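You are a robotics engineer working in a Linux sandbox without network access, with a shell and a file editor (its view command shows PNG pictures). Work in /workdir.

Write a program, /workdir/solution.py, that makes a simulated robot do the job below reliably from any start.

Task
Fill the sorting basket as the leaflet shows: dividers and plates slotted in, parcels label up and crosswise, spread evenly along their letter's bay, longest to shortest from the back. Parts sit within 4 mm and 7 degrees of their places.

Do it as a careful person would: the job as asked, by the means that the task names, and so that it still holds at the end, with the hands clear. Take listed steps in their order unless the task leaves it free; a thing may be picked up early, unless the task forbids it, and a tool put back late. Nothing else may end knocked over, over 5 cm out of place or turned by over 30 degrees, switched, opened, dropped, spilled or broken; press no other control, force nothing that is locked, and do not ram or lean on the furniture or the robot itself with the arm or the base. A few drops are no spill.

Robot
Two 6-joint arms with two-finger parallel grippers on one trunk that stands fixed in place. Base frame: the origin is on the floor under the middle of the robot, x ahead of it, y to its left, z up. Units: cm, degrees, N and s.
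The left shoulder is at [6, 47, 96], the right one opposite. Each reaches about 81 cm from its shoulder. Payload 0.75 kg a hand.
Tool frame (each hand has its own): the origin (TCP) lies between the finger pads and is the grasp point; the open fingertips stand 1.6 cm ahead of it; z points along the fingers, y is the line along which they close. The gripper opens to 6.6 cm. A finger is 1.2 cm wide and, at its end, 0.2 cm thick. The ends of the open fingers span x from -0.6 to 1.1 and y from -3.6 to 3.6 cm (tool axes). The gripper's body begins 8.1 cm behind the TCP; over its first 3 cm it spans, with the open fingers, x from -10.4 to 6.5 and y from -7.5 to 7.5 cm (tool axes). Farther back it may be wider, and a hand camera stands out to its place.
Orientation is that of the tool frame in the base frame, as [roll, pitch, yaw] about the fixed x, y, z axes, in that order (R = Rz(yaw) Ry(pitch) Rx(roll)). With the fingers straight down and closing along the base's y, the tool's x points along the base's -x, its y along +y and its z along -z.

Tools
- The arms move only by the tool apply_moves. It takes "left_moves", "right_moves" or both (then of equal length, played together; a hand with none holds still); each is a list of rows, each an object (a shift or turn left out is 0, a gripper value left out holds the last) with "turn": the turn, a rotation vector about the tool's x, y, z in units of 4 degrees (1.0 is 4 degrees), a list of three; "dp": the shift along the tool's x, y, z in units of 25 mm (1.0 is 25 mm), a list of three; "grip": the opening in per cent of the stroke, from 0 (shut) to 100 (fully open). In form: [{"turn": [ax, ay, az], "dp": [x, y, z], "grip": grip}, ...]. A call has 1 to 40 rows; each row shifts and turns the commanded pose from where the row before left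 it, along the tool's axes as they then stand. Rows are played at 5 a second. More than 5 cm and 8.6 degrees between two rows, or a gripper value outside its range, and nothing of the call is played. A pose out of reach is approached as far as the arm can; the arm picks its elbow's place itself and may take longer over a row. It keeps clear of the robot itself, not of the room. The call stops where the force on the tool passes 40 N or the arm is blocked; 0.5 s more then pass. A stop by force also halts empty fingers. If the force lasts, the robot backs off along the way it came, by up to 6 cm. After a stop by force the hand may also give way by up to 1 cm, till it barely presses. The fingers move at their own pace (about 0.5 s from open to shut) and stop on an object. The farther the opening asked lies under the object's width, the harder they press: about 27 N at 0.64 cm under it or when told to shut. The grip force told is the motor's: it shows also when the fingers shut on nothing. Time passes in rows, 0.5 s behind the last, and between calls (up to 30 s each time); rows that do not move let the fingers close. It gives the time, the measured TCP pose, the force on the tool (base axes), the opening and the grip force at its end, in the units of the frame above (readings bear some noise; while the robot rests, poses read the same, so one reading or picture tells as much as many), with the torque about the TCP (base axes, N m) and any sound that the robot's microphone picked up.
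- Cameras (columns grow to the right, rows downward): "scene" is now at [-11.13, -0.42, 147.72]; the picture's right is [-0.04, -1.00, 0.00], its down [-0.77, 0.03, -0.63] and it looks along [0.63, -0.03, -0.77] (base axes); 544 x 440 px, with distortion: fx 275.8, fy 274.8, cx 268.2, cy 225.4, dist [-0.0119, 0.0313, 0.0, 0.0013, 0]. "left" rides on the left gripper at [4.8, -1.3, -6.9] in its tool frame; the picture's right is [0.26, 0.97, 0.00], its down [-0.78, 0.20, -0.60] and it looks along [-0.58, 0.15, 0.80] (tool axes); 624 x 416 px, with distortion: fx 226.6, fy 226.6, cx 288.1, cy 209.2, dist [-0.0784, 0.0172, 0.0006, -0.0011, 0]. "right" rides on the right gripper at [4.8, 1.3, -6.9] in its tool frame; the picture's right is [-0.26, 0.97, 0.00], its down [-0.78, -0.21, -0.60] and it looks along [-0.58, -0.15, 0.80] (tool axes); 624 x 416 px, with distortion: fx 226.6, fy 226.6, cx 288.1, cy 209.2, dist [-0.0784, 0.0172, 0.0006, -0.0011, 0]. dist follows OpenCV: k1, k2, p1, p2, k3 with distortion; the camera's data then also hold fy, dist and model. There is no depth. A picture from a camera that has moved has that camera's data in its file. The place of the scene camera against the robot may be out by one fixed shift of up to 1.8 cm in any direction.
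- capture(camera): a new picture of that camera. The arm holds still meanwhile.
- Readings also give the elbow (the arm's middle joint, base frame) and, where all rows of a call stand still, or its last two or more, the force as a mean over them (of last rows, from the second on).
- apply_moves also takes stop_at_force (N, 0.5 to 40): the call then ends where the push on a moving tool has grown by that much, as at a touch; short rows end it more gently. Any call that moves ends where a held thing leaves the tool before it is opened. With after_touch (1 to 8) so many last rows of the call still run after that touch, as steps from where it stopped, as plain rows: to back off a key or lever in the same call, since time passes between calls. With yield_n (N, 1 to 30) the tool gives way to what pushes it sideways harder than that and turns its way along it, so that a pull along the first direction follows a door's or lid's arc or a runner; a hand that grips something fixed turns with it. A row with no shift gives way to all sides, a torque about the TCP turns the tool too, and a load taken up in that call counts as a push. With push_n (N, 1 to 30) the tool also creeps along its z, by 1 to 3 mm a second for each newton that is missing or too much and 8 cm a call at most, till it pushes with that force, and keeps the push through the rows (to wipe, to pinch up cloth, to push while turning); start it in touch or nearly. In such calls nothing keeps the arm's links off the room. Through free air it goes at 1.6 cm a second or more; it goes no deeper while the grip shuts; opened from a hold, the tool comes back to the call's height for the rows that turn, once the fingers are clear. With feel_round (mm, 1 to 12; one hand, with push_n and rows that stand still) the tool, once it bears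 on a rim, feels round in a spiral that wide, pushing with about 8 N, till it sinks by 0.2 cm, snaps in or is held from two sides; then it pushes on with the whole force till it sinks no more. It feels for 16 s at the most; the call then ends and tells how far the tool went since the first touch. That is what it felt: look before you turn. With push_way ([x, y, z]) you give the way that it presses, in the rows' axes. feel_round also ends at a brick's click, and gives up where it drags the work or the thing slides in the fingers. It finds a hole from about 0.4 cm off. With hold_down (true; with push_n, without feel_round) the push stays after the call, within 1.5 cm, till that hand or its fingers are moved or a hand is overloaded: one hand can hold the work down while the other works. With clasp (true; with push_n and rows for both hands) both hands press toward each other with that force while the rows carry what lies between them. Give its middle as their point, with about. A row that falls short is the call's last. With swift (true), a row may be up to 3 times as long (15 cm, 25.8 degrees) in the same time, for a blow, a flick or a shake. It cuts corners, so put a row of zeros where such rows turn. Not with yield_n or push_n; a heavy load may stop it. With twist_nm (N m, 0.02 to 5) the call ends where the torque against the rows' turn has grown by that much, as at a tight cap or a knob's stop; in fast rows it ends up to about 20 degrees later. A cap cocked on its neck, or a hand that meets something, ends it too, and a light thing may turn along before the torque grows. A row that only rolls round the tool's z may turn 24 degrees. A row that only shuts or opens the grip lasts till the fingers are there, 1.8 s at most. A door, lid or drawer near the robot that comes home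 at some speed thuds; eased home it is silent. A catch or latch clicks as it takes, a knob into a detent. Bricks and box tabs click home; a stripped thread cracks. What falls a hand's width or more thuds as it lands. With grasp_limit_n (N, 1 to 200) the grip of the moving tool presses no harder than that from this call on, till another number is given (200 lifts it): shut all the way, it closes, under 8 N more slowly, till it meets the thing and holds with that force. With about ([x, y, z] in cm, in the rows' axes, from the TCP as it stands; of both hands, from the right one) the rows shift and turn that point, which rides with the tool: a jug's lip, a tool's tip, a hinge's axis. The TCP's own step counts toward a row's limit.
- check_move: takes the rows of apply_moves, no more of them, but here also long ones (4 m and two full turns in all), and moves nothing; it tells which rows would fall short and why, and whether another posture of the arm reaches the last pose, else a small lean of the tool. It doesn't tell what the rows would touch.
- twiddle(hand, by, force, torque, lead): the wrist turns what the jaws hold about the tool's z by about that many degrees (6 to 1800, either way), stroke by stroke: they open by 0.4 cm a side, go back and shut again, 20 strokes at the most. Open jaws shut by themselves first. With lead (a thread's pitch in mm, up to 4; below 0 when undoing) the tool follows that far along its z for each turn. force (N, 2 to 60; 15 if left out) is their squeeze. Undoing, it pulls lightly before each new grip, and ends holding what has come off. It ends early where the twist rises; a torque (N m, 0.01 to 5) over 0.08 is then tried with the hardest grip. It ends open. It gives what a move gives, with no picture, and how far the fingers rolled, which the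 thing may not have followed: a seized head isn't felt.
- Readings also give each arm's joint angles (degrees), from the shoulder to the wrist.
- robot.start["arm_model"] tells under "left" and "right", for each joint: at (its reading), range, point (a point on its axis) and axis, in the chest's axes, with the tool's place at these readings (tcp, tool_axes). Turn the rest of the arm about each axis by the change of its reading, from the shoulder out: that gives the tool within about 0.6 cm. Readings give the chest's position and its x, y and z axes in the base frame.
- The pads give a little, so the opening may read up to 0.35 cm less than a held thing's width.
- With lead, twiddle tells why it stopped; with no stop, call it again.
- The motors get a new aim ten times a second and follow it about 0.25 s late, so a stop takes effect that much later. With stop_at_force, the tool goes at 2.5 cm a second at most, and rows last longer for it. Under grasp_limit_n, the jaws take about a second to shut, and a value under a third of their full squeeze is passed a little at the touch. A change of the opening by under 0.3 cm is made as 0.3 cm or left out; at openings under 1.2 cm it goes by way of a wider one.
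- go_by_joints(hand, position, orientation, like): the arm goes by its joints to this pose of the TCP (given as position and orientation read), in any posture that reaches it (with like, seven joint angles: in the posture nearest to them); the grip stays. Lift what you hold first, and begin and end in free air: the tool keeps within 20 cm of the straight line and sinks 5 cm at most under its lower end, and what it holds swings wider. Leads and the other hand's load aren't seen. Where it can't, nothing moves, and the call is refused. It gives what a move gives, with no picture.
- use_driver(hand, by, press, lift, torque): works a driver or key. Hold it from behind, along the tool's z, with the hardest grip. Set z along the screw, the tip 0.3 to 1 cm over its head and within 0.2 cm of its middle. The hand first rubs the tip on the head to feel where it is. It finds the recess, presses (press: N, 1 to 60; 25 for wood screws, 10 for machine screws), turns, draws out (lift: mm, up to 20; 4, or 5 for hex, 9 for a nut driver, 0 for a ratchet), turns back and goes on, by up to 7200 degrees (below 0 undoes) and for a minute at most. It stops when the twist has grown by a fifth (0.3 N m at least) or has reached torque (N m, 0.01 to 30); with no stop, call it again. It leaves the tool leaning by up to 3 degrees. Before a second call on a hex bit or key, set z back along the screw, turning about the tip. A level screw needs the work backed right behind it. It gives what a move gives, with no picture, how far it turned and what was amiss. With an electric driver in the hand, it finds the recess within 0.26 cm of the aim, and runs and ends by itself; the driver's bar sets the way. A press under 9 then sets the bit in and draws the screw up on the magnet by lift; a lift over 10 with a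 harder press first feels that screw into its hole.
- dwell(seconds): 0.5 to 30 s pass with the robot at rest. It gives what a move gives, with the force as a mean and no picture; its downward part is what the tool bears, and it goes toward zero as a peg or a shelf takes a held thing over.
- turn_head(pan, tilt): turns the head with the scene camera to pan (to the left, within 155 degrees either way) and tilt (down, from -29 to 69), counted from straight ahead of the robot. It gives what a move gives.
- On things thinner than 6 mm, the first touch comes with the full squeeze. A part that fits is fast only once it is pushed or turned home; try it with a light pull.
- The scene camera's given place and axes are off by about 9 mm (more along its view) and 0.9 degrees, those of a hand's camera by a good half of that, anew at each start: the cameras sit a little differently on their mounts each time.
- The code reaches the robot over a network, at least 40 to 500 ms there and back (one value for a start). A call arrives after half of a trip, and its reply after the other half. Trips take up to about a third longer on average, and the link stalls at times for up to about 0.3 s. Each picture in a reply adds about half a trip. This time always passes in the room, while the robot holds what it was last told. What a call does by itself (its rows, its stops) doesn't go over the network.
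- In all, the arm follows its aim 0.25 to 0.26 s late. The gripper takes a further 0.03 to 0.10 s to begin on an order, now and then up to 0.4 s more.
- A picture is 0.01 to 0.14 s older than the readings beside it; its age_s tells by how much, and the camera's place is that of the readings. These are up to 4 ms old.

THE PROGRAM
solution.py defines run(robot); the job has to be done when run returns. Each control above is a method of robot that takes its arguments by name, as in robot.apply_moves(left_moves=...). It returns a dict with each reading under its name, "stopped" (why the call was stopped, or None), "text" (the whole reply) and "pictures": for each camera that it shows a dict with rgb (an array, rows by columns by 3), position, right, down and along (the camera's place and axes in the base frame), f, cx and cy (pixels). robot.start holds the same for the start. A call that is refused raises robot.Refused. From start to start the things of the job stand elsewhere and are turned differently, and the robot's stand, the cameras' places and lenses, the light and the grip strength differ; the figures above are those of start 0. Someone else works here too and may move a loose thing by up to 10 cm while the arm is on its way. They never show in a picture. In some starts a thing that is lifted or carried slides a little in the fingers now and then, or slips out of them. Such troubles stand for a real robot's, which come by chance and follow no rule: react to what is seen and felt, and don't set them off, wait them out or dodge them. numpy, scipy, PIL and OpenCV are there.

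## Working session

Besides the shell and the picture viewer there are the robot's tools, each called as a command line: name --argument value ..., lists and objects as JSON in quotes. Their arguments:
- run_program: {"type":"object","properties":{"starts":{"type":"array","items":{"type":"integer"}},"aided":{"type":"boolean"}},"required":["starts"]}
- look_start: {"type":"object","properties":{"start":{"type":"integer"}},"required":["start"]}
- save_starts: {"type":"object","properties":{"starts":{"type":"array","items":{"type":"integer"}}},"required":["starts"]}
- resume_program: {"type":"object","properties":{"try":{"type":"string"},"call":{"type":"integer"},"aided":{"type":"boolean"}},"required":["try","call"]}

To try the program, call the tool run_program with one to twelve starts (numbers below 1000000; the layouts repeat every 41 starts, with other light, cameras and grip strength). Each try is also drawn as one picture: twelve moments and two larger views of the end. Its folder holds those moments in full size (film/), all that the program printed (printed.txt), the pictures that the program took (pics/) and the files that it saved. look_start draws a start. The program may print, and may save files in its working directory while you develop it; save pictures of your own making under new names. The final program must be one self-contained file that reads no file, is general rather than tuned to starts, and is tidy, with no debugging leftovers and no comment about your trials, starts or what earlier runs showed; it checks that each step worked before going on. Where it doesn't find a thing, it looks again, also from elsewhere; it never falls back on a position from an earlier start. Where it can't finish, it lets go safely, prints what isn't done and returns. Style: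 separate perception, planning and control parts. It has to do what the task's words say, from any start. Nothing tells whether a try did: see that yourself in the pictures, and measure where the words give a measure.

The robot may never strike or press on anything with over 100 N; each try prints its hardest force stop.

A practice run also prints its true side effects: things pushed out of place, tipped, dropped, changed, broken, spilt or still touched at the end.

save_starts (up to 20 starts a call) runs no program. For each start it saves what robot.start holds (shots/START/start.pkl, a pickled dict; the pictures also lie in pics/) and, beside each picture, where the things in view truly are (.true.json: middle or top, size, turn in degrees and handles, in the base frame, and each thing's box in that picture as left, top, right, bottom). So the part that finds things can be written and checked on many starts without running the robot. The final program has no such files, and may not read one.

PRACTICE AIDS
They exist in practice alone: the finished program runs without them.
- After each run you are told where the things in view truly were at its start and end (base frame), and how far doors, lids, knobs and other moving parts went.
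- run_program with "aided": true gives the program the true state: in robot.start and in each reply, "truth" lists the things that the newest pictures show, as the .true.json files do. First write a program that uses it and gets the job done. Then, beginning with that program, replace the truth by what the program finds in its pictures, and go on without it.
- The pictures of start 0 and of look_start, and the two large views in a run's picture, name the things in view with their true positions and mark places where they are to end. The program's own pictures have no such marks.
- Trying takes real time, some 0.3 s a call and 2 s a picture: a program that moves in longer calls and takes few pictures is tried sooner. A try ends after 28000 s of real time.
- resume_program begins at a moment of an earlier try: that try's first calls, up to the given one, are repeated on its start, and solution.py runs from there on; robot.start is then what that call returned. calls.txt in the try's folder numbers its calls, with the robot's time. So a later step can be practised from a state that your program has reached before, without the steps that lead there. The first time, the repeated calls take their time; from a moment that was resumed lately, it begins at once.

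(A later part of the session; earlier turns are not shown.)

```bash
cd /workdir && cat src/30_kit.py src/35_world.py src/40_views.py
```

```text
# ======================================================================================================================
# Model of the kit
#
# The basket frame lies on the middle of the basket's floor, with x to its back and y to its left. The frame of a part
# lies in its middle: x along its length, y across it, z up, so that a parcel's letter stands upright toward +y.
# ======================================================================================================================

TABLE_TOP, BOARD_TOP, BASKET_FLOOR = 75.0, 75.8, 76.2
BOARD_HALF, LIP_HALF, BASKET_ON_BOARD = np.array([19.0, 44.0]), np.array([0.5, 44.0, 1.5]), 1.2
LEAFLET_FOOT, LEAFLET_SIDE, LEAFLET_SLOPE, LEAFLET_TOP = 23.0, 8.0, 1.8, 103.0  # from the middle of the board
TABLE_FRONT, TABLE_SIDE = -20.5, 58.0  # from the middle of the board
FLOOR_HALF, RIM_HALF, RIM_TOP = np.array([12.3, 16.3]), np.array([15.7, 19.6]), 10.7
RIM_PINCH = (-14.9, 0.0, 9.7)
SLOT_Y, RIB_TOP = 5.57, 5.75
POCKET_X, POCKET_TOP, POCKET_FLOOR = 15.1, 12.4, 10.85
BAY_Y = {"A": 11.17, "B": 0.0, "C": -11.17}
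HOLE_STEP = np.array([0.78, 0.39])
# The strokes of the letters, for a height of 1.
LETTERS = {"A": [[(-0.36, -0.5), (0, 0.5), (0.36, -0.5)], [(-0.24, -0.16), (0.24, -0.16)]],
           "B": [[(0.12, 0.03), (0.27, 0.22), (0.15, 0.48), (-0.37, 0.5), (-0.39, -0.47), (0.05, -0.52), (0.29, -0.39),
                  (0.33, -0.14), (0.12, 0.03), (-0.38, 0.03)]],
           "C": [[(0.3, 0.34), (0.08, 0.48), (-0.24, 0.36), (-0.36, 0.05), (-0.24, -0.4), (-0.03, -0.49), (0.15, -0.48),
                  (0.29, -0.36)]]}


@dataclass(eq=False)
class Part:
    name: str
    kind: str
    size: np.ndarray
    place: np.ndarray  # in the basket frame
    letter: str = ""


def divider(name, y):
    return Part(name, "divider", np.array([27.2, 0.4, 7.8]), flat_pose(0, y, 3.9, 0))


def plate(letter):
    place = flat_pose(POCKET_X, BAY_Y[letter], POCKET_FLOOR + 2.75, -90)
    return Part(f"plate {letter}", "plate", np.array([4.0, 0.4, 5.5]), place, letter)


def parcel(name, letter, x, *size):
    return Part(f"{name} parcel", "parcel", np.array(size), flat_pose(x, BAY_Y[letter], size[2] / 2, -90), letter)


# What the leaflet shows, in the order of its steps.
DIVIDERS = [divider("left divider", SLOT_Y), divider("right divider", -SLOT_Y)]
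PLATES = [plate("A"), plate("B"), plate("C")]
PARCELS = [parcel("thick", "A", 8.68, 8.9, 4.9, 4.0), parcel("flat", "A", 1.68, 7.7, 4.1, 1.9),
           parcel("tiny", "A", -9.48, 4.7, 2.9, 1.8), parcel("roll", "A", -4.3, 6.5, 3.0, 2.4),
           parcel("long", "B", 7.9, 9.1, 4.5, 3.0), parcel("short", "B", -0.03, 6.9, 3.9, 2.6),
           parcel("slim", "B", -7.9, 5.5, 2.9, 2.0), parcel("wide", "C", 7.98, 8.5, 5.3, 2.6),
           parcel("square", "C", -0.12, 6.1, 4.9, 3.2), parcel("stubby", "C", -8.03, 4.9, 3.3, 2.8)]
PARTS = DIVIDERS + PLATES + PARCELS


def is_hole(index):
    """Whether the basket's floor has a hole at these (row, half column) numbers; its middle has a blank patch."""
    row, column = np.moveaxis(index, -1, 0)
    blank = (row >= -2) & (row <= 3) & (column >= -12) & (column <= 14)
    return (abs(row) <= 14) & (abs(column) <= 38) & ((row + column) % 2 == 0) & ~blank


def basket_height(x, y):
    """The height of the basket over its floor at places in its frame, and not a number beside it."""
    corner = 1.5
    beyond = np.hypot(np.maximum(abs(x) - FLOOR_HALF[0] + corner, 0), np.maximum(abs(y) - FLOOR_HALF[1] + corner, 0))
    height = np.interp(beyond - corner, [0, 1.7, 2.0, 3.45], [0, 8.9, RIM_TOP, RIM_TOP], right=np.nan)
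    height = np.where((abs(x) < 5.4) & (height > 10), 11.3, height)
    height = np.where((abs(x) > 11.6) & (abs(abs(y) - SLOT_Y) < 0.5), np.maximum(height, RIB_TOP), height)
    pocket = (abs(x - POCKET_X) < 0.6) & (abs(wrap(y, BAY_Y["A"])) < 2.35) & (abs(y) < 15)
    return np.where(pocket, POCKET_TOP, height)


def rounded_outline(half, radius, z):
    """Points round a level rectangle with round corners."""
    angle = np.radians(np.linspace(0, 90, 4))
    quarter = np.column_stack([half[0] - radius + radius * np.cos(angle), half[1] - radius + radius * np.sin(angle)])
    flat = np.vstack([quarter * signs for signs in ((1, 1), (-1, 1), (-1, -1), (1, -1))])
    return np.column_stack([flat, np.full(len(flat), z)])


BASKET_SHAPE = np.vstack([rounded_outline(RIM_HALF, 4.0, RIM_TOP - 0.2), rounded_outline(FLOOR_HALF + 0.2, 1.5, -0.4)])


def shape_of(part):
    """Points whose hull is the part."""
    half = part.size / 2
    if part.kind == "parcel":
        return np.vstack([rounded_outline(half - inset, 0.45 - inset, sign * (half[2] - drop))
                          for inset, drop in ((0.0, 0.45), (0.13, 0.13), (0.4, 0.0)) for sign in (-1, 1)])
    corners = box_corners(half)
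    if part.kind == "divider":
        corners[corners[:, 2] < 0, 0] *= 0.89
    return corners


def label_of(parcel):
    """Half the size of a parcel's label, and the height of its letter."""
    half = np.array([min(4.08, parcel.size[0] - 1.9), parcel.size[1] - 0.65]) / 2
    return half, min(2.15, 1.44 * half[1])


def stand_of(part, pose):
    """The wooden stand that holds a divider or a plate at first, as a pose and half its size."""
    half = np.array([11.0, 1.1, 1.0]) if part.kind == "divider" else np.array([2.5, 1.0, 0.7])
    return flat_pose(*pose[:2, 3], BOARD_TOP + half[2], yaw_of(pose)), half


class World:
    """What is known of the room: where the basket stands and where each part lies."""

    def __init__(self, basket):
        self.home = self.basket = basket
        self.poses = {}  # of the parts that are at rest
        self.stands = []  # each as a pose and half its size

    @property
    def board(self):
        return self.home @ shift(-BASKET_ON_BOARD, 0, BOARD_TOP - BASKET_FLOOR)

    def target(self, part):
        return self.basket @ part.place

    def in_basket(self, pose):
        return (abs((inverse(self.basket) @ pose)[:2, 3]) < RIM_HALF).all()

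    def move_basket(self, basket):
        """The basket has moved with all that is in it."""
        for part, pose in self.poses.items():
            if self.in_basket(pose):
                self.poses[part] = basket @ inverse(self.basket) @ pose
        self.basket = basket

    @staticmethod
    def _local(frame, places):
        return np.moveaxis((places[..., :2] - frame[:2, 3]) @ frame[:2, :2], -1, 0)

    def ground(self, places):
        """The height of the table, the board or the basket's floor at these places."""
        height = np.full(places.shape[:-1], TABLE_TOP)
        for frame, half in ((self.board, BOARD_HALF), (self.basket, FLOOR_HALF)):
            x, y = self._local(frame, places)
            height = np.where((abs(x) < half[0]) & (abs(y) < half[1]), frame[2, 3], height)
        return height

    def on_table(self, places):
        x, y = self._local(self.board, places)
        return (x > TABLE_FRONT) & (abs(y) < TABLE_SIDE) & ((x < LEAFLET_FOOT) | (y < LEAFLET_SIDE))

    def fixtures(self, places):
        """The height of the basket's walls, the leaflet and the robot's own stand, and 0 elsewhere."""
        wall = np.nan_to_num(basket_height(*self._local(self.basket, places)))
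        x, y = self._local(self.board, places)
        leaflet = np.minimum(TABLE_TOP + (x - LEAFLET_FOOT) * LEAFLET_SLOPE, LEAFLET_TOP)
        shoulder = np.hypot(places[..., 0] - SHOULDER["left"][0], abs(places[..., 1]) - SHOULDER["left"][1])
        return np.max([(wall > 0) * (BASKET_FLOOR + wall), (x > LEAFLET_FOOT) * (y > LEAFLET_SIDE) * leaflet,
                       (places[..., 0] < PLATFORM_FRONT) * PLATFORM_TOP, (shoulder < 11) * 104.0], axis=0)

    def is_free(self, point):
        return all(box_distance(apply(inverse(pose), [point]), -part.size / 2, part.size / 2) > 0.5
                   for part, pose in self.poses.items())

    def boxes(self, without=None):
        """The board's lip, the stands and the parts at rest, each as a pose and half its size."""
        lip = (self.board @ shift(BOARD_HALF[0], 0, LIP_HALF[2]), LIP_HALF)
        return [lip] + self.stands + [(pose, part.size / 2) for part, pose in self.poses.items() if part is not without]


class Relief:
    """The room as a map of heights."""

    CELL, CORNER, CELLS = 0.25, np.array([5.0, -72.0]), np.array([400, 576])

    def __init__(self, world, without=None, sink_ground=0.0):
        places = self.CORNER + self.CELL * (np.moveaxis(np.indices(self.CELLS), 0, -1) + 0.5)
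        self.heights = np.maximum(world.ground(places) - sink_ground, world.fixtures(places)).astype(np.float32)
        for pose, half in world.boxes(without):
            corners = apply(pose, box_corners(half))
            cells = (corners[:, 1::-1] - self.CORNER[::-1]) / self.CELL - 0.5
            top = cv2.fillConvexPoly(np.zeros_like(self.heights), cv2.convexHull(np.round(8 * cells).astype(np.int32)),
                                     float(corners[:, 2].max()), shift=3)
            self.heights = np.maximum(self.heights, top)

    def at(self, points):
        cells = np.clip(((points[..., :2] - self.CORNER) / self.CELL).astype(int), 0, self.CELLS - 1)
        return self.heights[cells[..., 0], cells[..., 1]]


# ======================================================================================================================
# Perception: pictures and outlines
# ======================================================================================================================

class View:
    """A picture together with the pose of the camera that took it."""

    def __init__(self, picture, hand=None, opening=0.0):
        self.rgb = np.asarray(picture["rgb"])
        self.focal = np.array([picture["f"], picture.get("fy", picture["f"])])
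        self.middle = np.array([picture["cx"], picture["cy"]])
        self.lens = np.asarray(picture.get("dist", np.zeros(5)), float)
        axes = Rotation.from_matrix(np.column_stack([picture["right"], picture["down"], picture["along"]]))
        self.told_pose = self.pose = make_pose(axes.as_matrix(), picture["position"])
        self.hand, self.opening = hand, opening
        self.tool = self.joints = None
        self.board_tint = None  # how the board looks to this camera
        self.free = np.ones(self.rgb.shape[:2], np.uint8)

    @property
    def matrix(self):
        return np.array([[self.focal[0], 0, self.middle[0]], [0, self.focal[1], self.middle[1]], [0, 0, 1]])

    def flatten(self, points):
        """Where points of the room fall in an ideal camera of focal length 1."""
        local = apply(inverse(self.pose), points)
        return local[..., :2] / np.maximum(local[..., 2:], 1e-3)

    def project(self, points):
        x, y = np.moveaxis(np.clip(self.flatten(points), -5, 5), -1, 0)
        k1, k2, p1, p2, k3 = self.lens
        r2 = np.minimum(x * x + y * y, 4.0)
        gain = 1 + r2 * (k1 + r2 * (k2 + r2 * k3))
        bent = np.stack([x * gain + 2 * p1 * x * y + p2 * (r2 + 2 * x * x),
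                         y * gain + 2 * p2 * x * y + p1 * (r2 + 2 * y * y)], axis=-1)
        return bent * self.focal + self.middle

    def on_level(self, pixels, z):
        """Where the rays through these pixels meet a level plane."""
        flat = cv2.undistortPointsIter(np.asarray(pixels, float).reshape(-1, 1, 2), self.matrix, self.lens, None, None,
                                       (cv2.TERM_CRITERIA_COUNT, 20, 0))[:, 0]
        rays = np.column_stack([flat, np.ones(len(flat))]) @ self.pose[:3, :3].T
        return self.pose[:3, 3] + rays * ((z - self.pose[2, 3]) / np.minimum(rays[:, 2], -1e-3))[:, None]

    def cover(self, points, margin=0):
        """The pixels that the hull of these points covers."""
        mask = np.zeros(self.free.shape, np.uint8)
        ahead = points[apply(inverse(self.pose), points)[:, 2] > 0.3]
        if len(ahead) > 2:
            hull = cv2.convexHull(np.round(self.project(ahead) * 8).astype(np.int32))
            cv2.fillConvexPoly(mask, hull, 1, shift=3)
            if margin:
                cv2.polylines(mask, [hull], True, 1, thickness=2 * margin, shift=3)
        return mask

    def mask_fingers(self):
        points = finger_points(self.opening)
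        self.free = np.ones_like(self.free)
        for finger in np.split(points, 2):
            self.free[self.cover(apply(self.tool, finger), margin=5) > 0] = 0

    def down_to(self, level, relief):
        """This view without the pixels whose rays meet something known before they come down to a level."""
        height, width = self.free.shape
        ends = self.on_level(np.column_stack(grid(np.arange(1, height, 3), np.arange(1, width, 3))[::-1]), level)
        shares = np.arange(0.05, 13, 0.35)[:, None, None] / max(self.pose[2, 3] - level, 1.0)
        rays = ends + shares.clip(0, 1) * (self.pose[:3, 3] - ends)
        clear = (relief.at(rays) < rays[..., 2]).all(axis=0).reshape((height + 1) // 3, -1).astype(np.uint8)
        view = copy.copy(self)
        view.free = self.free & cv2.resize(clear, (width, height), interpolation=cv2.INTER_NEAREST)
        return view


def sample(image, pixels):
    """The values of a one-channel image at these pixels, and 0 outside it."""
    flat = pixels.reshape(-1, 2)
    values = ndimage.map_coordinates(image, (flat[:, 1], flat[:, 0]), order=1, output=np.float32)
    return values.reshape(pixels.shape[:-1])


@functools.lru_cache(maxsize=60)
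def smoothed(view, sigma):
    return cv2.GaussianBlur(view.rgb.astype(np.float32), (0, 0), sigma)


def redness(view, sigma=0.8):
    """About 1 on the basket and 0 on everything else."""
    red, green, blue = cv2.split(smoothed(view, sigma))
    return np.clip(((red - green) / (red + green + 8) - 0.12) / 0.16, 0, 1) * (blue < red)


def outline_samples(view, points, count):
    """Points of the room that lie evenly round the outline of a hull, with the outward directions in the picture."""
    flat = view.flatten(points)
    order = cv2.convexHull((flat * 1000).astype(np.float32), returnPoints=False)[:, 0]
    order = np.r_[order, order[0]]
    along = np.r_[0, np.cumsum(np.linalg.norm(np.diff(flat[order], axis=0), axis=1) + 1e-9)]
    stations = (np.arange(count) + 0.5) / count * along[-1]
    here, ahead = (np.column_stack([np.interp(stations + lead, along, axis) for axis in points[order].T])
                   for lead in (0, along[-1] * 1e-4))
    tangent = unit(view.project(ahead) - view.project(here) + 1e-12)
    return here, np.column_stack([tangent[:, 1], -tangent[:, 0]])


def find_edges(view, evidence, points, reach, count):
    """Looks across a hull's outline for the step in the evidence. Gives points, normals, edge pixels and contrasts."""
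    here, normals = outline_samples(view, points, count)
    pixels = view.project(here)
    scale = view.focal[0] / np.linalg.norm(here - view.pose[:3, 3], axis=1)
    offsets = np.maximum(reach * scale, 3.0)[:, None] * np.linspace(-1, 1, 25)
    lines = pixels[:, None] + offsets[..., None] * normals[:, None]
    seen = sample(view.free, lines) > 0.99
    values = np.where(seen, sample(evidence, lines) - 0.5, 0)
    step = np.argmax(np.cumsum(values, axis=1) - 0.002 * abs(np.arange(25) - 12), axis=1).clip(0, 23)
    rows, inside = np.arange(count), np.arange(25) <= step[:, None]
    before, after = values[rows, step], values[rows, step + 1]
    share = np.clip(before / np.maximum(before - after, 1e-6), 0, 1)
    found = offsets[rows, step] + share * (offsets[:, 1] - offsets[:, 0])
    contrast = np.minimum((values * inside).sum(1) / (step + 1), -(values * ~inside).sum(1) / (24 - step)) * 2
    visible = seen[:, 8:17].all(axis=1)
    contrast = np.where(seen[rows, step] & seen[rows, step + 1] & (step > 0) & (step < 23), contrast.clip(0, 1), 0)
    return here[visible], normals[visible], (pixels + found[:, None] * normals)[visible], contrast[visible]


@dataclass
class Fit:
    pose: np.ndarray
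    score: float  # 1 for a perfect match
    seen: float  # the share that is visible


def refine(misfit, pose, doubt, frame, stages):
    """Moves a pose until its misfit is least, stage by stage. Gives the pose and the last gaps and weights.

    The doubt tells how far it may plausibly shift along and turn about the axes of the frame. For a stack of poses the
    misfit gives the gaps of each, in units beyond which a gap is an outlier, and the weights of the gaps.
    """
    centre = make_pose(frame[:3, :3], pose[:3, 3])
    doubt, change = np.asarray(doubt, float), np.zeros(6)
    nudge = np.diag(np.minimum(1.0, np.repeat([0.02, 0.3], 3) / doubt))

    def moved(vector):
        return centre @ from_vector(vector * doubt) @ inverse(centre) @ pose

    for stage in stages:
        gaps, weights = misfit(np.array([moved(change + vector) for vector in (np.zeros(6), *nudge)]), stage)
        slope, step = (gaps[0] - gaps[1:]).T / np.diag(nudge), np.zeros(6)
        for _ in range(4):
            robust = weights / (1 + (gaps[0] - slope @ step) ** 2)
            step = np.linalg.solve((slope.T * robust) @ slope + np.eye(6), (slope.T * robust) @ gaps[0] - change)
        change = change + step
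    return moved(change), gaps[0] - slope @ step, weights


def fit_outline(views, evidences, shape, pose, doubt, reaches=(1.0, 0.6, 0.4, 0.3, 0.3), frame=np.eye(4), count=60,
                lowest=0.0):
    """Moves a convex shape until its outline, from the lowest level up, lies on the evidence's edges in all views."""
    def misfit(poses, reach):
        gaps, weights = [], []
        for view, evidence in zip(views, evidences):
            found = find_edges(view, evidence, apply(poses[0], shape), reach, count)
            here, normals, edges, contrast = (each[found[0][:, 2] > lowest] for each in found)
            size = np.linalg.norm(here - view.pose[:3, 3], axis=1) / view.focal[0]
            gap = ((edges - view.project(apply(poses @ inverse(poses[0]), here))) * normals).sum(axis=-1) * size
            gaps.append(gap / (0.4 * reach))
            weights.append(contrast * (0.2 * reach) ** 2 / (0.12 ** 2 + size ** 2))
        return np.hstack(gaps), np.concatenate(weights)

    pose, gaps, weights = refine(misfit, pose, doubt, frame, reaches)
    whole = sum((outline_samples(view, apply(pose, shape), count)[0][:, 2] > lowest).sum() for view in views)
    on_edge = (weights > 0) * np.exp(-(gaps * 0.4 * reaches[-1] / 0.2) ** 2)
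    return Fit(pose, on_edge.mean() if len(gaps) else 0.0, len(gaps) / max(whole, 1))
```

```bash
cd /workdir && cat src/42_basket.py src/44_parts.py
```

```text
# ======================================================================================================================
# Perception: the basket, and the calibration that its floor of holes gives
# ======================================================================================================================

def spot_basket(view):
    """The rough pose of the basket in a picture of the whole table, or None."""
    mask = cv2.morphologyEx((redness(view) > 0.5).astype(np.uint8), cv2.MORPH_CLOSE, np.ones((3, 3), np.uint8))
    labels, count = ndimage.label(cv2.morphologyEx(mask, cv2.MORPH_OPEN, np.ones((5, 5), np.uint8)))
    if not count:
        return None
    pixels = np.argwhere(labels == 1 + np.argmax(np.bincount(labels.ravel())[1:]))[:, ::-1]
    x, y, _ = view.on_level(pixels, BASKET_FLOOR + 5).mean(axis=0)
    evidence = cv2.GaussianBlur(cv2.morphologyEx(mask, cv2.MORPH_CLOSE, np.ones((7, 7))).astype(np.float32), (0, 0), 1)
    fits = [fit_outline([view], [evidence], BASKET_SHAPE, flat_pose(x, y, BASKET_FLOOR, yaw), (5, 5, 1, 1, 1, 20),
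                        reaches=(6, 5, 4, 3, 2, 2)) for yaw in (0, -25, 25)]
    best = max(fits, key=lambda fit: fit.score)
    return flat_pose(*best.pose[:2, 3], BASKET_FLOOR, yaw_of(best.pose)) if best.score > 0.12 else None


def find_holes(view):
    """The pixels of small dark spots on red, and how spot-like each pixel is."""
    red = view.rgb[..., 0].astype(np.float32)
    wide = cv2.GaussianBlur(red, (0, 0), 2.5)
    spot = (wide - cv2.GaussianBlur(red, (0, 0), 0.9)) / (wide + 5)
    peaks = (spot == ndimage.maximum_filter(spot, 3)) & (spot > 0.025) & (redness(view, 3.0) > 0.4)
    y, x = np.array(np.nonzero(peaks[2:-2, 2:-2])) + 2
    dx, dy = (spot[y, x + 1] - spot[y, x - 1]) / 2, (spot[y + 1, x] - spot[y - 1, x]) / 2
    xx, yy = spot[y, x + 1] + spot[y, x - 1] - 2 * spot[y, x], spot[y + 1, x] + spot[y - 1, x] - 2 * spot[y, x]
    xy = (spot[y + 1, x + 1] + spot[y - 1, x - 1] - spot[y + 1, x - 1] - spot[y - 1, x + 1]) / 4
    det = np.maximum(xx * yy - xy ** 2, 1e-12)
    is_round = det > 0.12 * (xx + yy) ** 2
    return np.column_stack([x - (yy * dx - xy * dy) / det, y - (xx * dy - xy * dx) / det])[is_round], spot


def grow_lattice(places):
    """Numbers the points that form the floor's lattice, from its densest spot outward. Gives numbers and points."""
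    tree = cKDTree(places)
    spacing, neighbours = tree.query(places, 7)
    regular = np.nonzero((spacing[:, 1] > 0.62) & (spacing[:, 6] < 1.15))[0]
    if len(regular) < 8:
        return None
    seed = regular[np.argmax(cKDTree(places[regular]).query_ball_point(places[regular], 2.5, return_length=True))]
    near = regular[np.linalg.norm(places[regular] - places[seed], axis=1) < 2.5]
    links = (places[neighbours[near, 1:]] - places[near, None]) @ [1, 1j]
    yaw = np.degrees(np.angle(-np.exp(6j * np.angle(links)).sum())) / 6
    numbers = np.column_stack(grid(np.arange(-29, 30), np.arange(-77, 78)))
    numbers = numbers[numbers.sum(axis=1) % 2 == 0]
    ideal = numbers * HOLE_STEP
    expected = places[seed] + ideal @ turn("z", yaw)[:2, :2].T
    for radius, slack in ((1.7, 0.3), (3, 0.2), (4.5, 0.12), (7, 0.12), (10, 0.12), (14, 0.12), (20, 0.12), (40, 0.12),
                          (40, 0.1)):
        gap, nearest = tree.query(expected)
        matched = (gap < slack) & (np.linalg.norm(ideal, axis=1) < radius)
        if matched.sum() < 8:
            return None
        if radius < 4:
            rows = np.column_stack([ideal, np.ones(len(ideal))])
            expected = rows @ np.linalg.lstsq(rows[matched], places[nearest[matched]], rcond=None)[0]
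        else:
            warp = cv2.findHomography(ideal[matched], places[nearest[matched]], 0)[0]
            if warp is None:
                return None
            expected = cv2.perspectiveTransform(ideal[None], warp)[0]
    return numbers, expected, matched, nearest, places[seed]


@dataclass
class FloorSighting:
    view: View
    camera: np.ndarray  # the camera's pose in the basket frame
    middle: np.ndarray  # of the holes that were seen
    holes: int
    lead: float  # by how many holes this numbering beats the next best


def sight_floor(view, basket, doubt):
    """Finds the camera's pose over the basket from the holes in its floor, or None. The basket's pose is a guess."""
    pixels, spot = find_holes(view)
    if len(pixels) < 40:
        return None
    places = apply(inverse(basket), view.on_level(pixels, BASKET_FLOOR))[:, :2]
    near = (abs(places) < FLOOR_HALF + doubt).all(axis=1)
    pixels, places = pixels[near], places[near]
    lattice = grow_lattice(places) if len(places) > 40 else None
    if lattice is None:
        return None
    numbers, expected, matched, nearest, seed = lattice
    # A lattice place beside a hole that shows plain red lies in the blank patch or beyond the last row.
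    beside = ~matched & (cKDTree(expected[matched]).query(expected)[0] < 1.0)
    at = view.project(apply(basket, np.column_stack([expected, np.zeros(len(expected))])))
    plain = beside & (sample(redness(view, 2.0), at) > 0.9) & (abs(sample(spot, at)) < 0.012)
    steps = np.ceil(doubt / HOLE_STEP).astype(int) + 2
    shifts = np.column_stack(grid(*[np.arange(-n, n + 1) for n in steps])) + np.round(seed / HOLE_STEP).astype(int)
    shifts = shifts[shifts.sum(axis=1) % 2 == 0]
    scores = (is_hole(numbers[matched] + shifts[:, None]).sum(axis=1) - is_hole(numbers[plain] + shifts[:, None]).sum(1)
              - 2 * np.linalg.norm(shifts * HOLE_STEP - seed, axis=1) / doubt)
    second, best = np.argsort(scores)[-2:]
    used = matched & is_hole(numbers + shifts[best])
    holes = np.column_stack([(numbers[used] + shifts[best]) * HOLE_STEP, np.zeros(used.sum())])
    if len(holes) < 40:
        return None
    guess = inverse(view.pose) @ basket
    _, spin, offset = cv2.solvePnP(holes, pixels[nearest[used]], view.matrix, view.lens,
                                   cv2.Rodrigues(guess[:3, :3])[0], guess[:3, 3:].copy(), useExtrinsicGuess=True)
    camera = inverse(make_pose(cv2.Rodrigues(spin)[0], offset[:, 0]))
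    return FloorSighting(view, camera, holes.mean(axis=0), len(holes), scores[best] - scores[second])


def sight_fingers(views):
    """Points on the ends of the fingers in the tool frame, with normals and pixels of the edges that are seen there."""
    view, found = copy.copy(views[-1]), []
    view.free = np.ones_like(view.free)
    reddest = np.max([smoothed(each, 0.6) @ [1, -1, 0] for each in views], axis=0).astype(np.float32)
    finger, floor = np.percentile(reddest[views[-1].free == 0], 40), np.median(reddest[views[-1].free > 0])
    never_red = np.clip((floor - reddest) / (floor - finger), 0, 1)
    for side in (1, -1):
        corners = apply(view.tool, (FINGER_END + [0, view.opening / 2, 0]) * [1, side, 1])
        here, normals, edges, contrast = find_edges(view, never_red, corners, 0.5, 60)
        here = apply(inverse(view.tool), here)
        found.append(np.hstack([here, normals, edges])[(contrast > 0.4) & (here[:, 2] > -1.0)])
    return view, *np.split(np.vstack(found), [3, 5], axis=1)


class Calibration:
    """The models of both arms, fitted to sightings of the basket's floor and of their own fingers."""

    def __init__(self, start):
        self.models = {hand: ArmModel(hand, inverse(read_tool(start, hand)) @ View(start["pictures"][hand]).pose)
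                       for hand in HANDS}
        self.sightings, self.baskets, self.fingers = [], [], {}

    def _reading(self, view):
        return solve_joints(view.hand, view.told_pose @ inverse(self.models[view.hand].told_mount), np.inf)

    def correct(self, view):
        """Gives a hand camera's view its true pose."""
        model, reading = self.models[view.hand], self._reading(view)
        view.joints, view.tool = model.joints(reading), model.tool(reading)
        view.pose = view.tool @ model.mount
        view.mask_fingers()
        return view

    def new_basket_place(self, guess):
        """The sightings that follow show the basket at another place."""
        self.baskets.append(np.r_[guess[:2, 3], yaw_of(guess)])

    def add(self, sighting):
        """Refits with one more sighting. Gives the basket's pose, or None if the sighting does not fit the rest."""
        self.sightings.append((sighting, len(self.baskets) - 1))
        basket = self._fit()
        if basket is None:
            self.sightings.pop()
        return basket

    def add_fingers(self, hand):
        """Refits with the fingers as the pictures of the floor show them. Gives the basket's pose, or None."""
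        self.fingers[hand] = sight_fingers([self.correct(s.view) for s, _ in self.sightings if s.view.hand == hand])
        basket = self._fit()
        if basket is None:
            del self.fingers[hand]
        return basket

    def _finger_misfit(self, model):
        view, points, normals, edges = self.fingers[model.hand]
        gaps = ((edges - view.project(apply(view.pose @ inverse(model.mount), points))) * normals).sum(axis=1) / 1.5
        return gaps / np.sqrt(1 + abs(gaps))

    def _floor_misfit(self, hand):
        """A function that tells how badly a model of this arm and the basket's poses explain its sightings."""
        mine = [(s, place) for s, place in self.sightings if s.view.hand == hand]
        if not mine:
            return lambda model, baskets: []
        sightings, places = zip(*mine)
        readings = np.array([self._reading(s.view) for s in sightings])
        middles = shift(*np.array([s.middle for s in sightings]).T)
        seen = inverse(np.array([s.camera for s in sightings])) @ middles
        tilt_doubt = np.array([[0.1 + 30 / s.holes] for s in sightings])

        def misfit(model, baskets):
            off = inverse(baskets[list(places)] @ middles) @ model.tool(readings) @ model.mount @ seen
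            return np.hstack([off[:, :3, 3] / 0.06, np.degrees(off[:, [2, 0, 1], [1, 2, 0]]) / tilt_doubt]).ravel()

        return misfit

    def _fit(self):
        start = np.concatenate([(self.models[hand].errors / ArmModel.DOUBT).ravel() for hand in HANDS] + self.baskets)
        floor_misfit = {hand: self._floor_misfit(hand) for hand in HANDS}

        def unpack(values):
            errors, places = values[:48].reshape(2, 4, 6) * ArmModel.DOUBT, values[48:].reshape(-1, 3)
            return ({hand: ArmModel(hand, self.models[hand].told_mount, mine) for hand, mine in zip(HANDS, errors)},
                    flat_pose(places[:, 0], places[:, 1], BASKET_FLOOR, places[:, 2]))

        def misfit(values):
            models, baskets = unpack(values)
            return np.concatenate([values[:48], (values[48:] - start[48:]) / 20]
                                  + [floor_misfit[hand](models[hand], baskets) for hand in HANDS]
                                  + [self._finger_misfit(models[hand]) for hand in self.fingers])

        result = least_squares(misfit, start, method="lm", ftol=1e-4)
        if abs(result.fun).max() > 5:
            return None
        self.models, baskets = unpack(result.x)
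        self.baskets = list(result.x[48:].reshape(-1, 3))
        return baskets[-1]


# ======================================================================================================================
# Perception: finding parts by their labels and by their shapes
# ======================================================================================================================

def sheet(half, cell):
    """The points of a level picture that is centred on the origin."""
    x, y = np.meshgrid(*[np.arange(-round(size / cell), round(size / cell) + 1) * cell for size in half])
    return np.dstack([x, y, np.zeros_like(x)])


def scan(picture, cell, template, yaws, noise, most):
    """Where a turned template best correlates with a level picture, as scores with poses in the picture's frame."""
    middle, found = (np.array(picture.shape[::-1]) - 1) / 2, []
    kernel = (template - template.mean()) / template.std() / template.size
    for yaw in yaws:
        turned = cv2.warpAffine(picture, cv2.getRotationMatrix2D(tuple(middle), float(yaw), 1), picture.shape[::-1])
        spread = cv2.blur(turned ** 2, template.shape[::-1]) - cv2.blur(turned, template.shape[::-1]) ** 2
        scores = cv2.filter2D(turned, -1, kernel) / np.sqrt(spread.clip(0) + noise ** 2)
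        peaks = np.argwhere((scores == cv2.dilate(scores, np.ones((7, 7)))) & (scores > 0.25))
        peaks = peaks[(abs(peaks[:, ::-1] - middle) <= middle - np.array(template.shape[::-1]) // 2).all(axis=1)]
        for peak in peaks[np.argsort(-scores[tuple(peaks.T)])[:most]]:
            found.append((scores[tuple(peak)], yaw, (peak[::-1] - middle) * cell))
    best = []
    for score, yaw, place in sorted(found, key=lambda item: -item[0]):
        pose = turn("z", yaw) @ shift(*place)
        if all(np.linalg.norm((pose - kept)[:3, 3]) > 2.0 for _, kept in best):
            best.append((score, pose))
            if len(best) == most:
                break
    return best


@functools.cache
def label_pattern(parcel, blur, cell):
    """Points on the top of a parcel in and round its label, and how bright they look through a blur."""
    (half, letter), fine = label_of(parcel), 0.02
    canvas = (abs(sheet(half + 1.5, fine)[..., :2]) <= half).all(axis=-1).astype(np.float32)
    middle = (np.array(canvas.shape[::-1]) - 1) / 2
    strokes = [np.round(np.array(stroke) * letter / fine + middle).astype(np.int32) for stroke in LETTERS[parcel.letter]]
    cv2.polylines(canvas, strokes, False, 0, round(0.105 * letter / fine))
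    points = sheet(half + [0.55, 0.2], cell)
    values = sample(cv2.GaussianBlur(canvas, (0, 0), blur / fine), points[..., :2] / fine + middle)
    return points + [0, 0, parcel.size[2] / 2], values


@functools.lru_cache(maxsize=200)
def paleness(view, sigma):
    """Brightness in which paper stands out from all that is coloured."""
    return cv2.GaussianBlur(np.sqrt(view.rgb.min(axis=-1).astype(np.float32)), (0, 0), sigma)


def pixel_size(view, pose):
    return np.linalg.norm(pose[:3, 3] - view.pose[:3, 3]) / view.focal[0]


def spot_labels(view, parcel, pose, radius, yaws, most=1):
    """Scores and poses of the parcel, shifted and turned in the plane of its label, at which its label seems to be."""
    cell = 0.18
    points, values = label_pattern(parcel, 0.16, cell)
    pixels = view.project(apply(pose, sheet([radius + 3.6] * 2, cell) + [0, 0, parcel.size[2] / 2]))
    picture = sample(paleness(view, round(max(0.12 / pixel_size(view, pose), 0.5), 1)), pixels)
    return [(score, pose @ at) for score, at in scan(picture, cell, values, yaws, 0.3, most)]


def fit_label(views, parcel, pose, doubt, frame=np.eye(4)):
    """Moves a parcel until its label matches all views."""
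    likeness = {}

    def misfit(poses, blur):
        gaps, weights = [], []
        for view in views:
            size = pixel_size(view, pose)
            points, values = label_pattern(parcel, round(float(np.hypot(blur, size)), 2), 0.1)
            pixels = view.project(apply(poses, points.reshape(-1, 3)))
            seen = sample(view.free, pixels[0]) > 0.99
            if seen.mean() < 0.4:
                likeness[view] = (0.0, seen.mean())
                continue
            found, values = sample(paleness(view, round(blur / size, 1)), pixels[:, seen]), values.ravel()[seen]
            found = (found - found.mean(axis=1, keepdims=True)) / (found.std(axis=1, keepdims=True) + 1e-6)
            values = (values - values.mean()) / values.std()
            likeness[view] = (found[0] @ values / len(values), seen.mean())
            gaps.append((found - values) / 0.6)
            weights.append(np.full(len(values), 0.1))
        return np.hstack(gaps + [np.zeros((7, 0))]), np.concatenate(weights + [[]])

    pose = refine(misfit, pose, doubt, frame, (0.2, 0.2, 0.12, 0.12, 0.06, 0.06, 0.06))[0]
    return Fit(pose, *np.mean(list(likeness.values()), axis=0))


@functools.lru_cache(maxsize=30)
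def tints(view):
    """How green, how warm and how bright each pixel is. The first two do not change with shade."""
    red, green, blue = cv2.split(np.log(smoothed(view, 0.9) + 4))
    return np.dstack([green - (red + blue) / 2, red - blue, (red + green + blue) / 3])


def board_tint(views, world):
    """The tint of the bare board beside the basket."""
    x, y = grid(np.arange(-16, 17), np.r_[-42:-23, 24:43])
    values = []
    for view in views:
        pixels = view.project(apply(world.board, np.column_stack([x, y, np.zeros(len(x))])))
        columns, rows = np.round(pixels[sample(view.free, pixels) > 0.99]).astype(int).T
        values.append(tints(view)[rows, columns])
    values = np.vstack(values)
    tint = np.median(values, axis=0)
    for _ in range(3):
        tint = np.median(values[(abs(values - tint) < [0.025, 0.06, 1.0]).all(axis=1)], axis=0)
    return tint


def ramp(values, zero, one):
    return np.clip((values - zero) / (one - zero), 0, 1)


def likeness(view, part):
    """About 1 where a pixel has the part's colour, and 0 elsewhere."""
    green, warm, bright = cv2.split(tints(view) - view.board_tint)
    if part.kind == "plate":
        colour = {"A": ramp(warm, -0.13, -0.37), "B": ramp(green - 0.4 * warm.clip(0), 0.06, 0.22),
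                  "C": ramp(warm, 0.6, 0.95) * ramp(green, 0.0, 0.15)}[part.letter]
        return cv2.morphologyEx(colour, cv2.MORPH_CLOSE, np.ones((7, 7)))
    grey = ramp(warm, 0.36, 0.2) * ramp(warm, -0.35, -0.2) * ramp(green, -0.22, -0.12)
    not_board = ramp(green - 0.15 * warm.clip(0), -0.006, -0.032)
    return grey * (np.maximum(not_board, ramp(bright, 0.3, 0.55)) if part.kind == "divider" else not_board)


def spot_shapes(views, part, lie, centre, radius, world, most):
    """Poses near a centre at which something of the part's colour has its footprint, for one way in which it may lie."""
    cell, extent = 0.3, abs(lie[:3, :3]) @ part.size
    places = apply(shift(*centre[:2]), sheet([radius + extent[:2].max() / 2 + 1] * 2, cell))
    places[..., 2] = world.ground(places)
    levels = places + np.multiply.outer([0.35 * extent[2], extent[2] - 0.1], [[[0, 0, 1]]])
    filled, looks = 0.0, 0.0
    for view in views:
        pixels = view.project(levels)
        weight = sample(view.free, pixels).min(axis=0) * (25 / np.linalg.norm(places - view.pose[:3, 3], axis=-1)) ** 4
        filled, looks = filled + weight * sample(likeness(view, part), pixels).min(axis=0), looks + weight
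    filled = filled * world.on_table(places)
    footprint = (abs(sheet(extent[:2] / 2 + 1.2, cell)[..., :2]) < extent[:2] / 2 + 0.05).all(axis=-1)
    picture, template = (cv2.GaussianBlur(np.float32(each), (0, 0), 1.0) for each in (filled / (looks + 0.05), footprint))
    spots = scan(picture, cell, template, np.arange(0, 180, min(12, 60 / extent[0])), 0.06, most)
    poses = [shift(*centre[:2]) @ pose for score, pose in spots if score > 0.45]
    return [shift(z=world.ground(pose[:3, 3]) + extent[2] / 2) @ pose @ lie for pose in poses]


ON_LEVEL = (0.6, 0.6, 0.03, 0.3, 0.3, 10.0)  # the doubt about a part that rests on a known level


def fit_shape(views, part, pose, relief, doubt=ON_LEVEL):
    """Moves a part at rest until its outline matches the views in which most of it shows."""
    foot = pose[2, 3] - abs(pose[2, :3]) @ part.size / 2
    slotted = part.kind != "parcel" and abs(pose[2, 2]) > 0.7
    level = foot + (1.8 if slotted else 0.7)
    outline = apply(pose, box_edges(-part.size / 2, part.size / 2, 1.0))
    shows = [sample(view.free, view.project(outline)).mean() / pixel_size(view, pose) for view in views]
    views = [views[k].down_to(level, relief) for k in np.argsort(shows)[::-1][:3] if shows[k] >= 0.5 * max(shows)]
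    return fit_outline(views, [likeness(view, part) for view in views], shape_of(part), pose, doubt,
                       reaches=(0.9, 0.6, 0.45, 0.45, 0.45), count=120 if part.kind == "divider" else 60,
                       lowest=level if slotted else 0.0)


def find_labelled(views, parcels, centre, radius, world):
    """The poses of those parcels whose labels show near a centre."""
    options = []
    for parcel, view in itertools.product(parcels, views):
        level = shift(*centre[:2], BOARD_TOP + parcel.size[2] / 2)
        for score, pose in spot_labels(view, parcel, level, radius, range(0, 360, 15), most=3):
            if score > 0.72:
                ray = pose[:3, 3] - view.pose[:3, 3]
                pose = shift(*(ray / ray[2] * (world.ground(pose[:3, 3]) - BOARD_TOP))) @ pose
                fits = [fit_label([view], parcel, pose @ turn("z", yaw), ON_LEVEL) for yaw in (0, 180)]
                options += [(fit.score - 0.1 * (1 - fit.seen) - 0.3 * pixel_size(view, pose), parcel, fit.pose)
                            for fit in fits if fit.score > 0.86 and fit.seen > 0.6]
    found = {}
    for _, parcel, pose in sorted(options, key=lambda option: -option[0]):
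        if parcel not in found and all(np.linalg.norm((pose - taken)[:2, 3]) > 2.0 for taken in found.values()):
            found[parcel] = pose
    return found


def find_by_shape(views, parts, centre, radius, world):
    """Looks for these parts by their outlines and enters those that it finds in the world, the surest first."""
    parts = list(parts)
    while parts:
        relief = Relief(world)
        bare = [view.down_to(BASKET_FLOOR + 0.6, relief) for view in views]
        options = []
        for part in parts:
            lies = [turn("x", 180), turn("x", 90), turn("y", 90)] if part.kind == "parcel" else [np.eye(4), turn("x", 90)]
            for rank, lie in enumerate(lies):
                for pose in spot_shapes(bare, part, lie, centre, radius, world, most=3):
                    fit = fit_shape(views, part, pose, relief)
                    DEBUG(part, rank, fit)
                    if fit.score > 0.55 and fit.seen > 0.4 and world.is_free(fit.pose[:3, 3]):
                        options.append((fit.score + 0.2 * fit.seen - 0.1 * min(rank, 1), part, fit.pose))
        if not options:
            return
        _, part, world.poses[part] = max(options, key=lambda option: option[0])
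        parts.remove(part)
```

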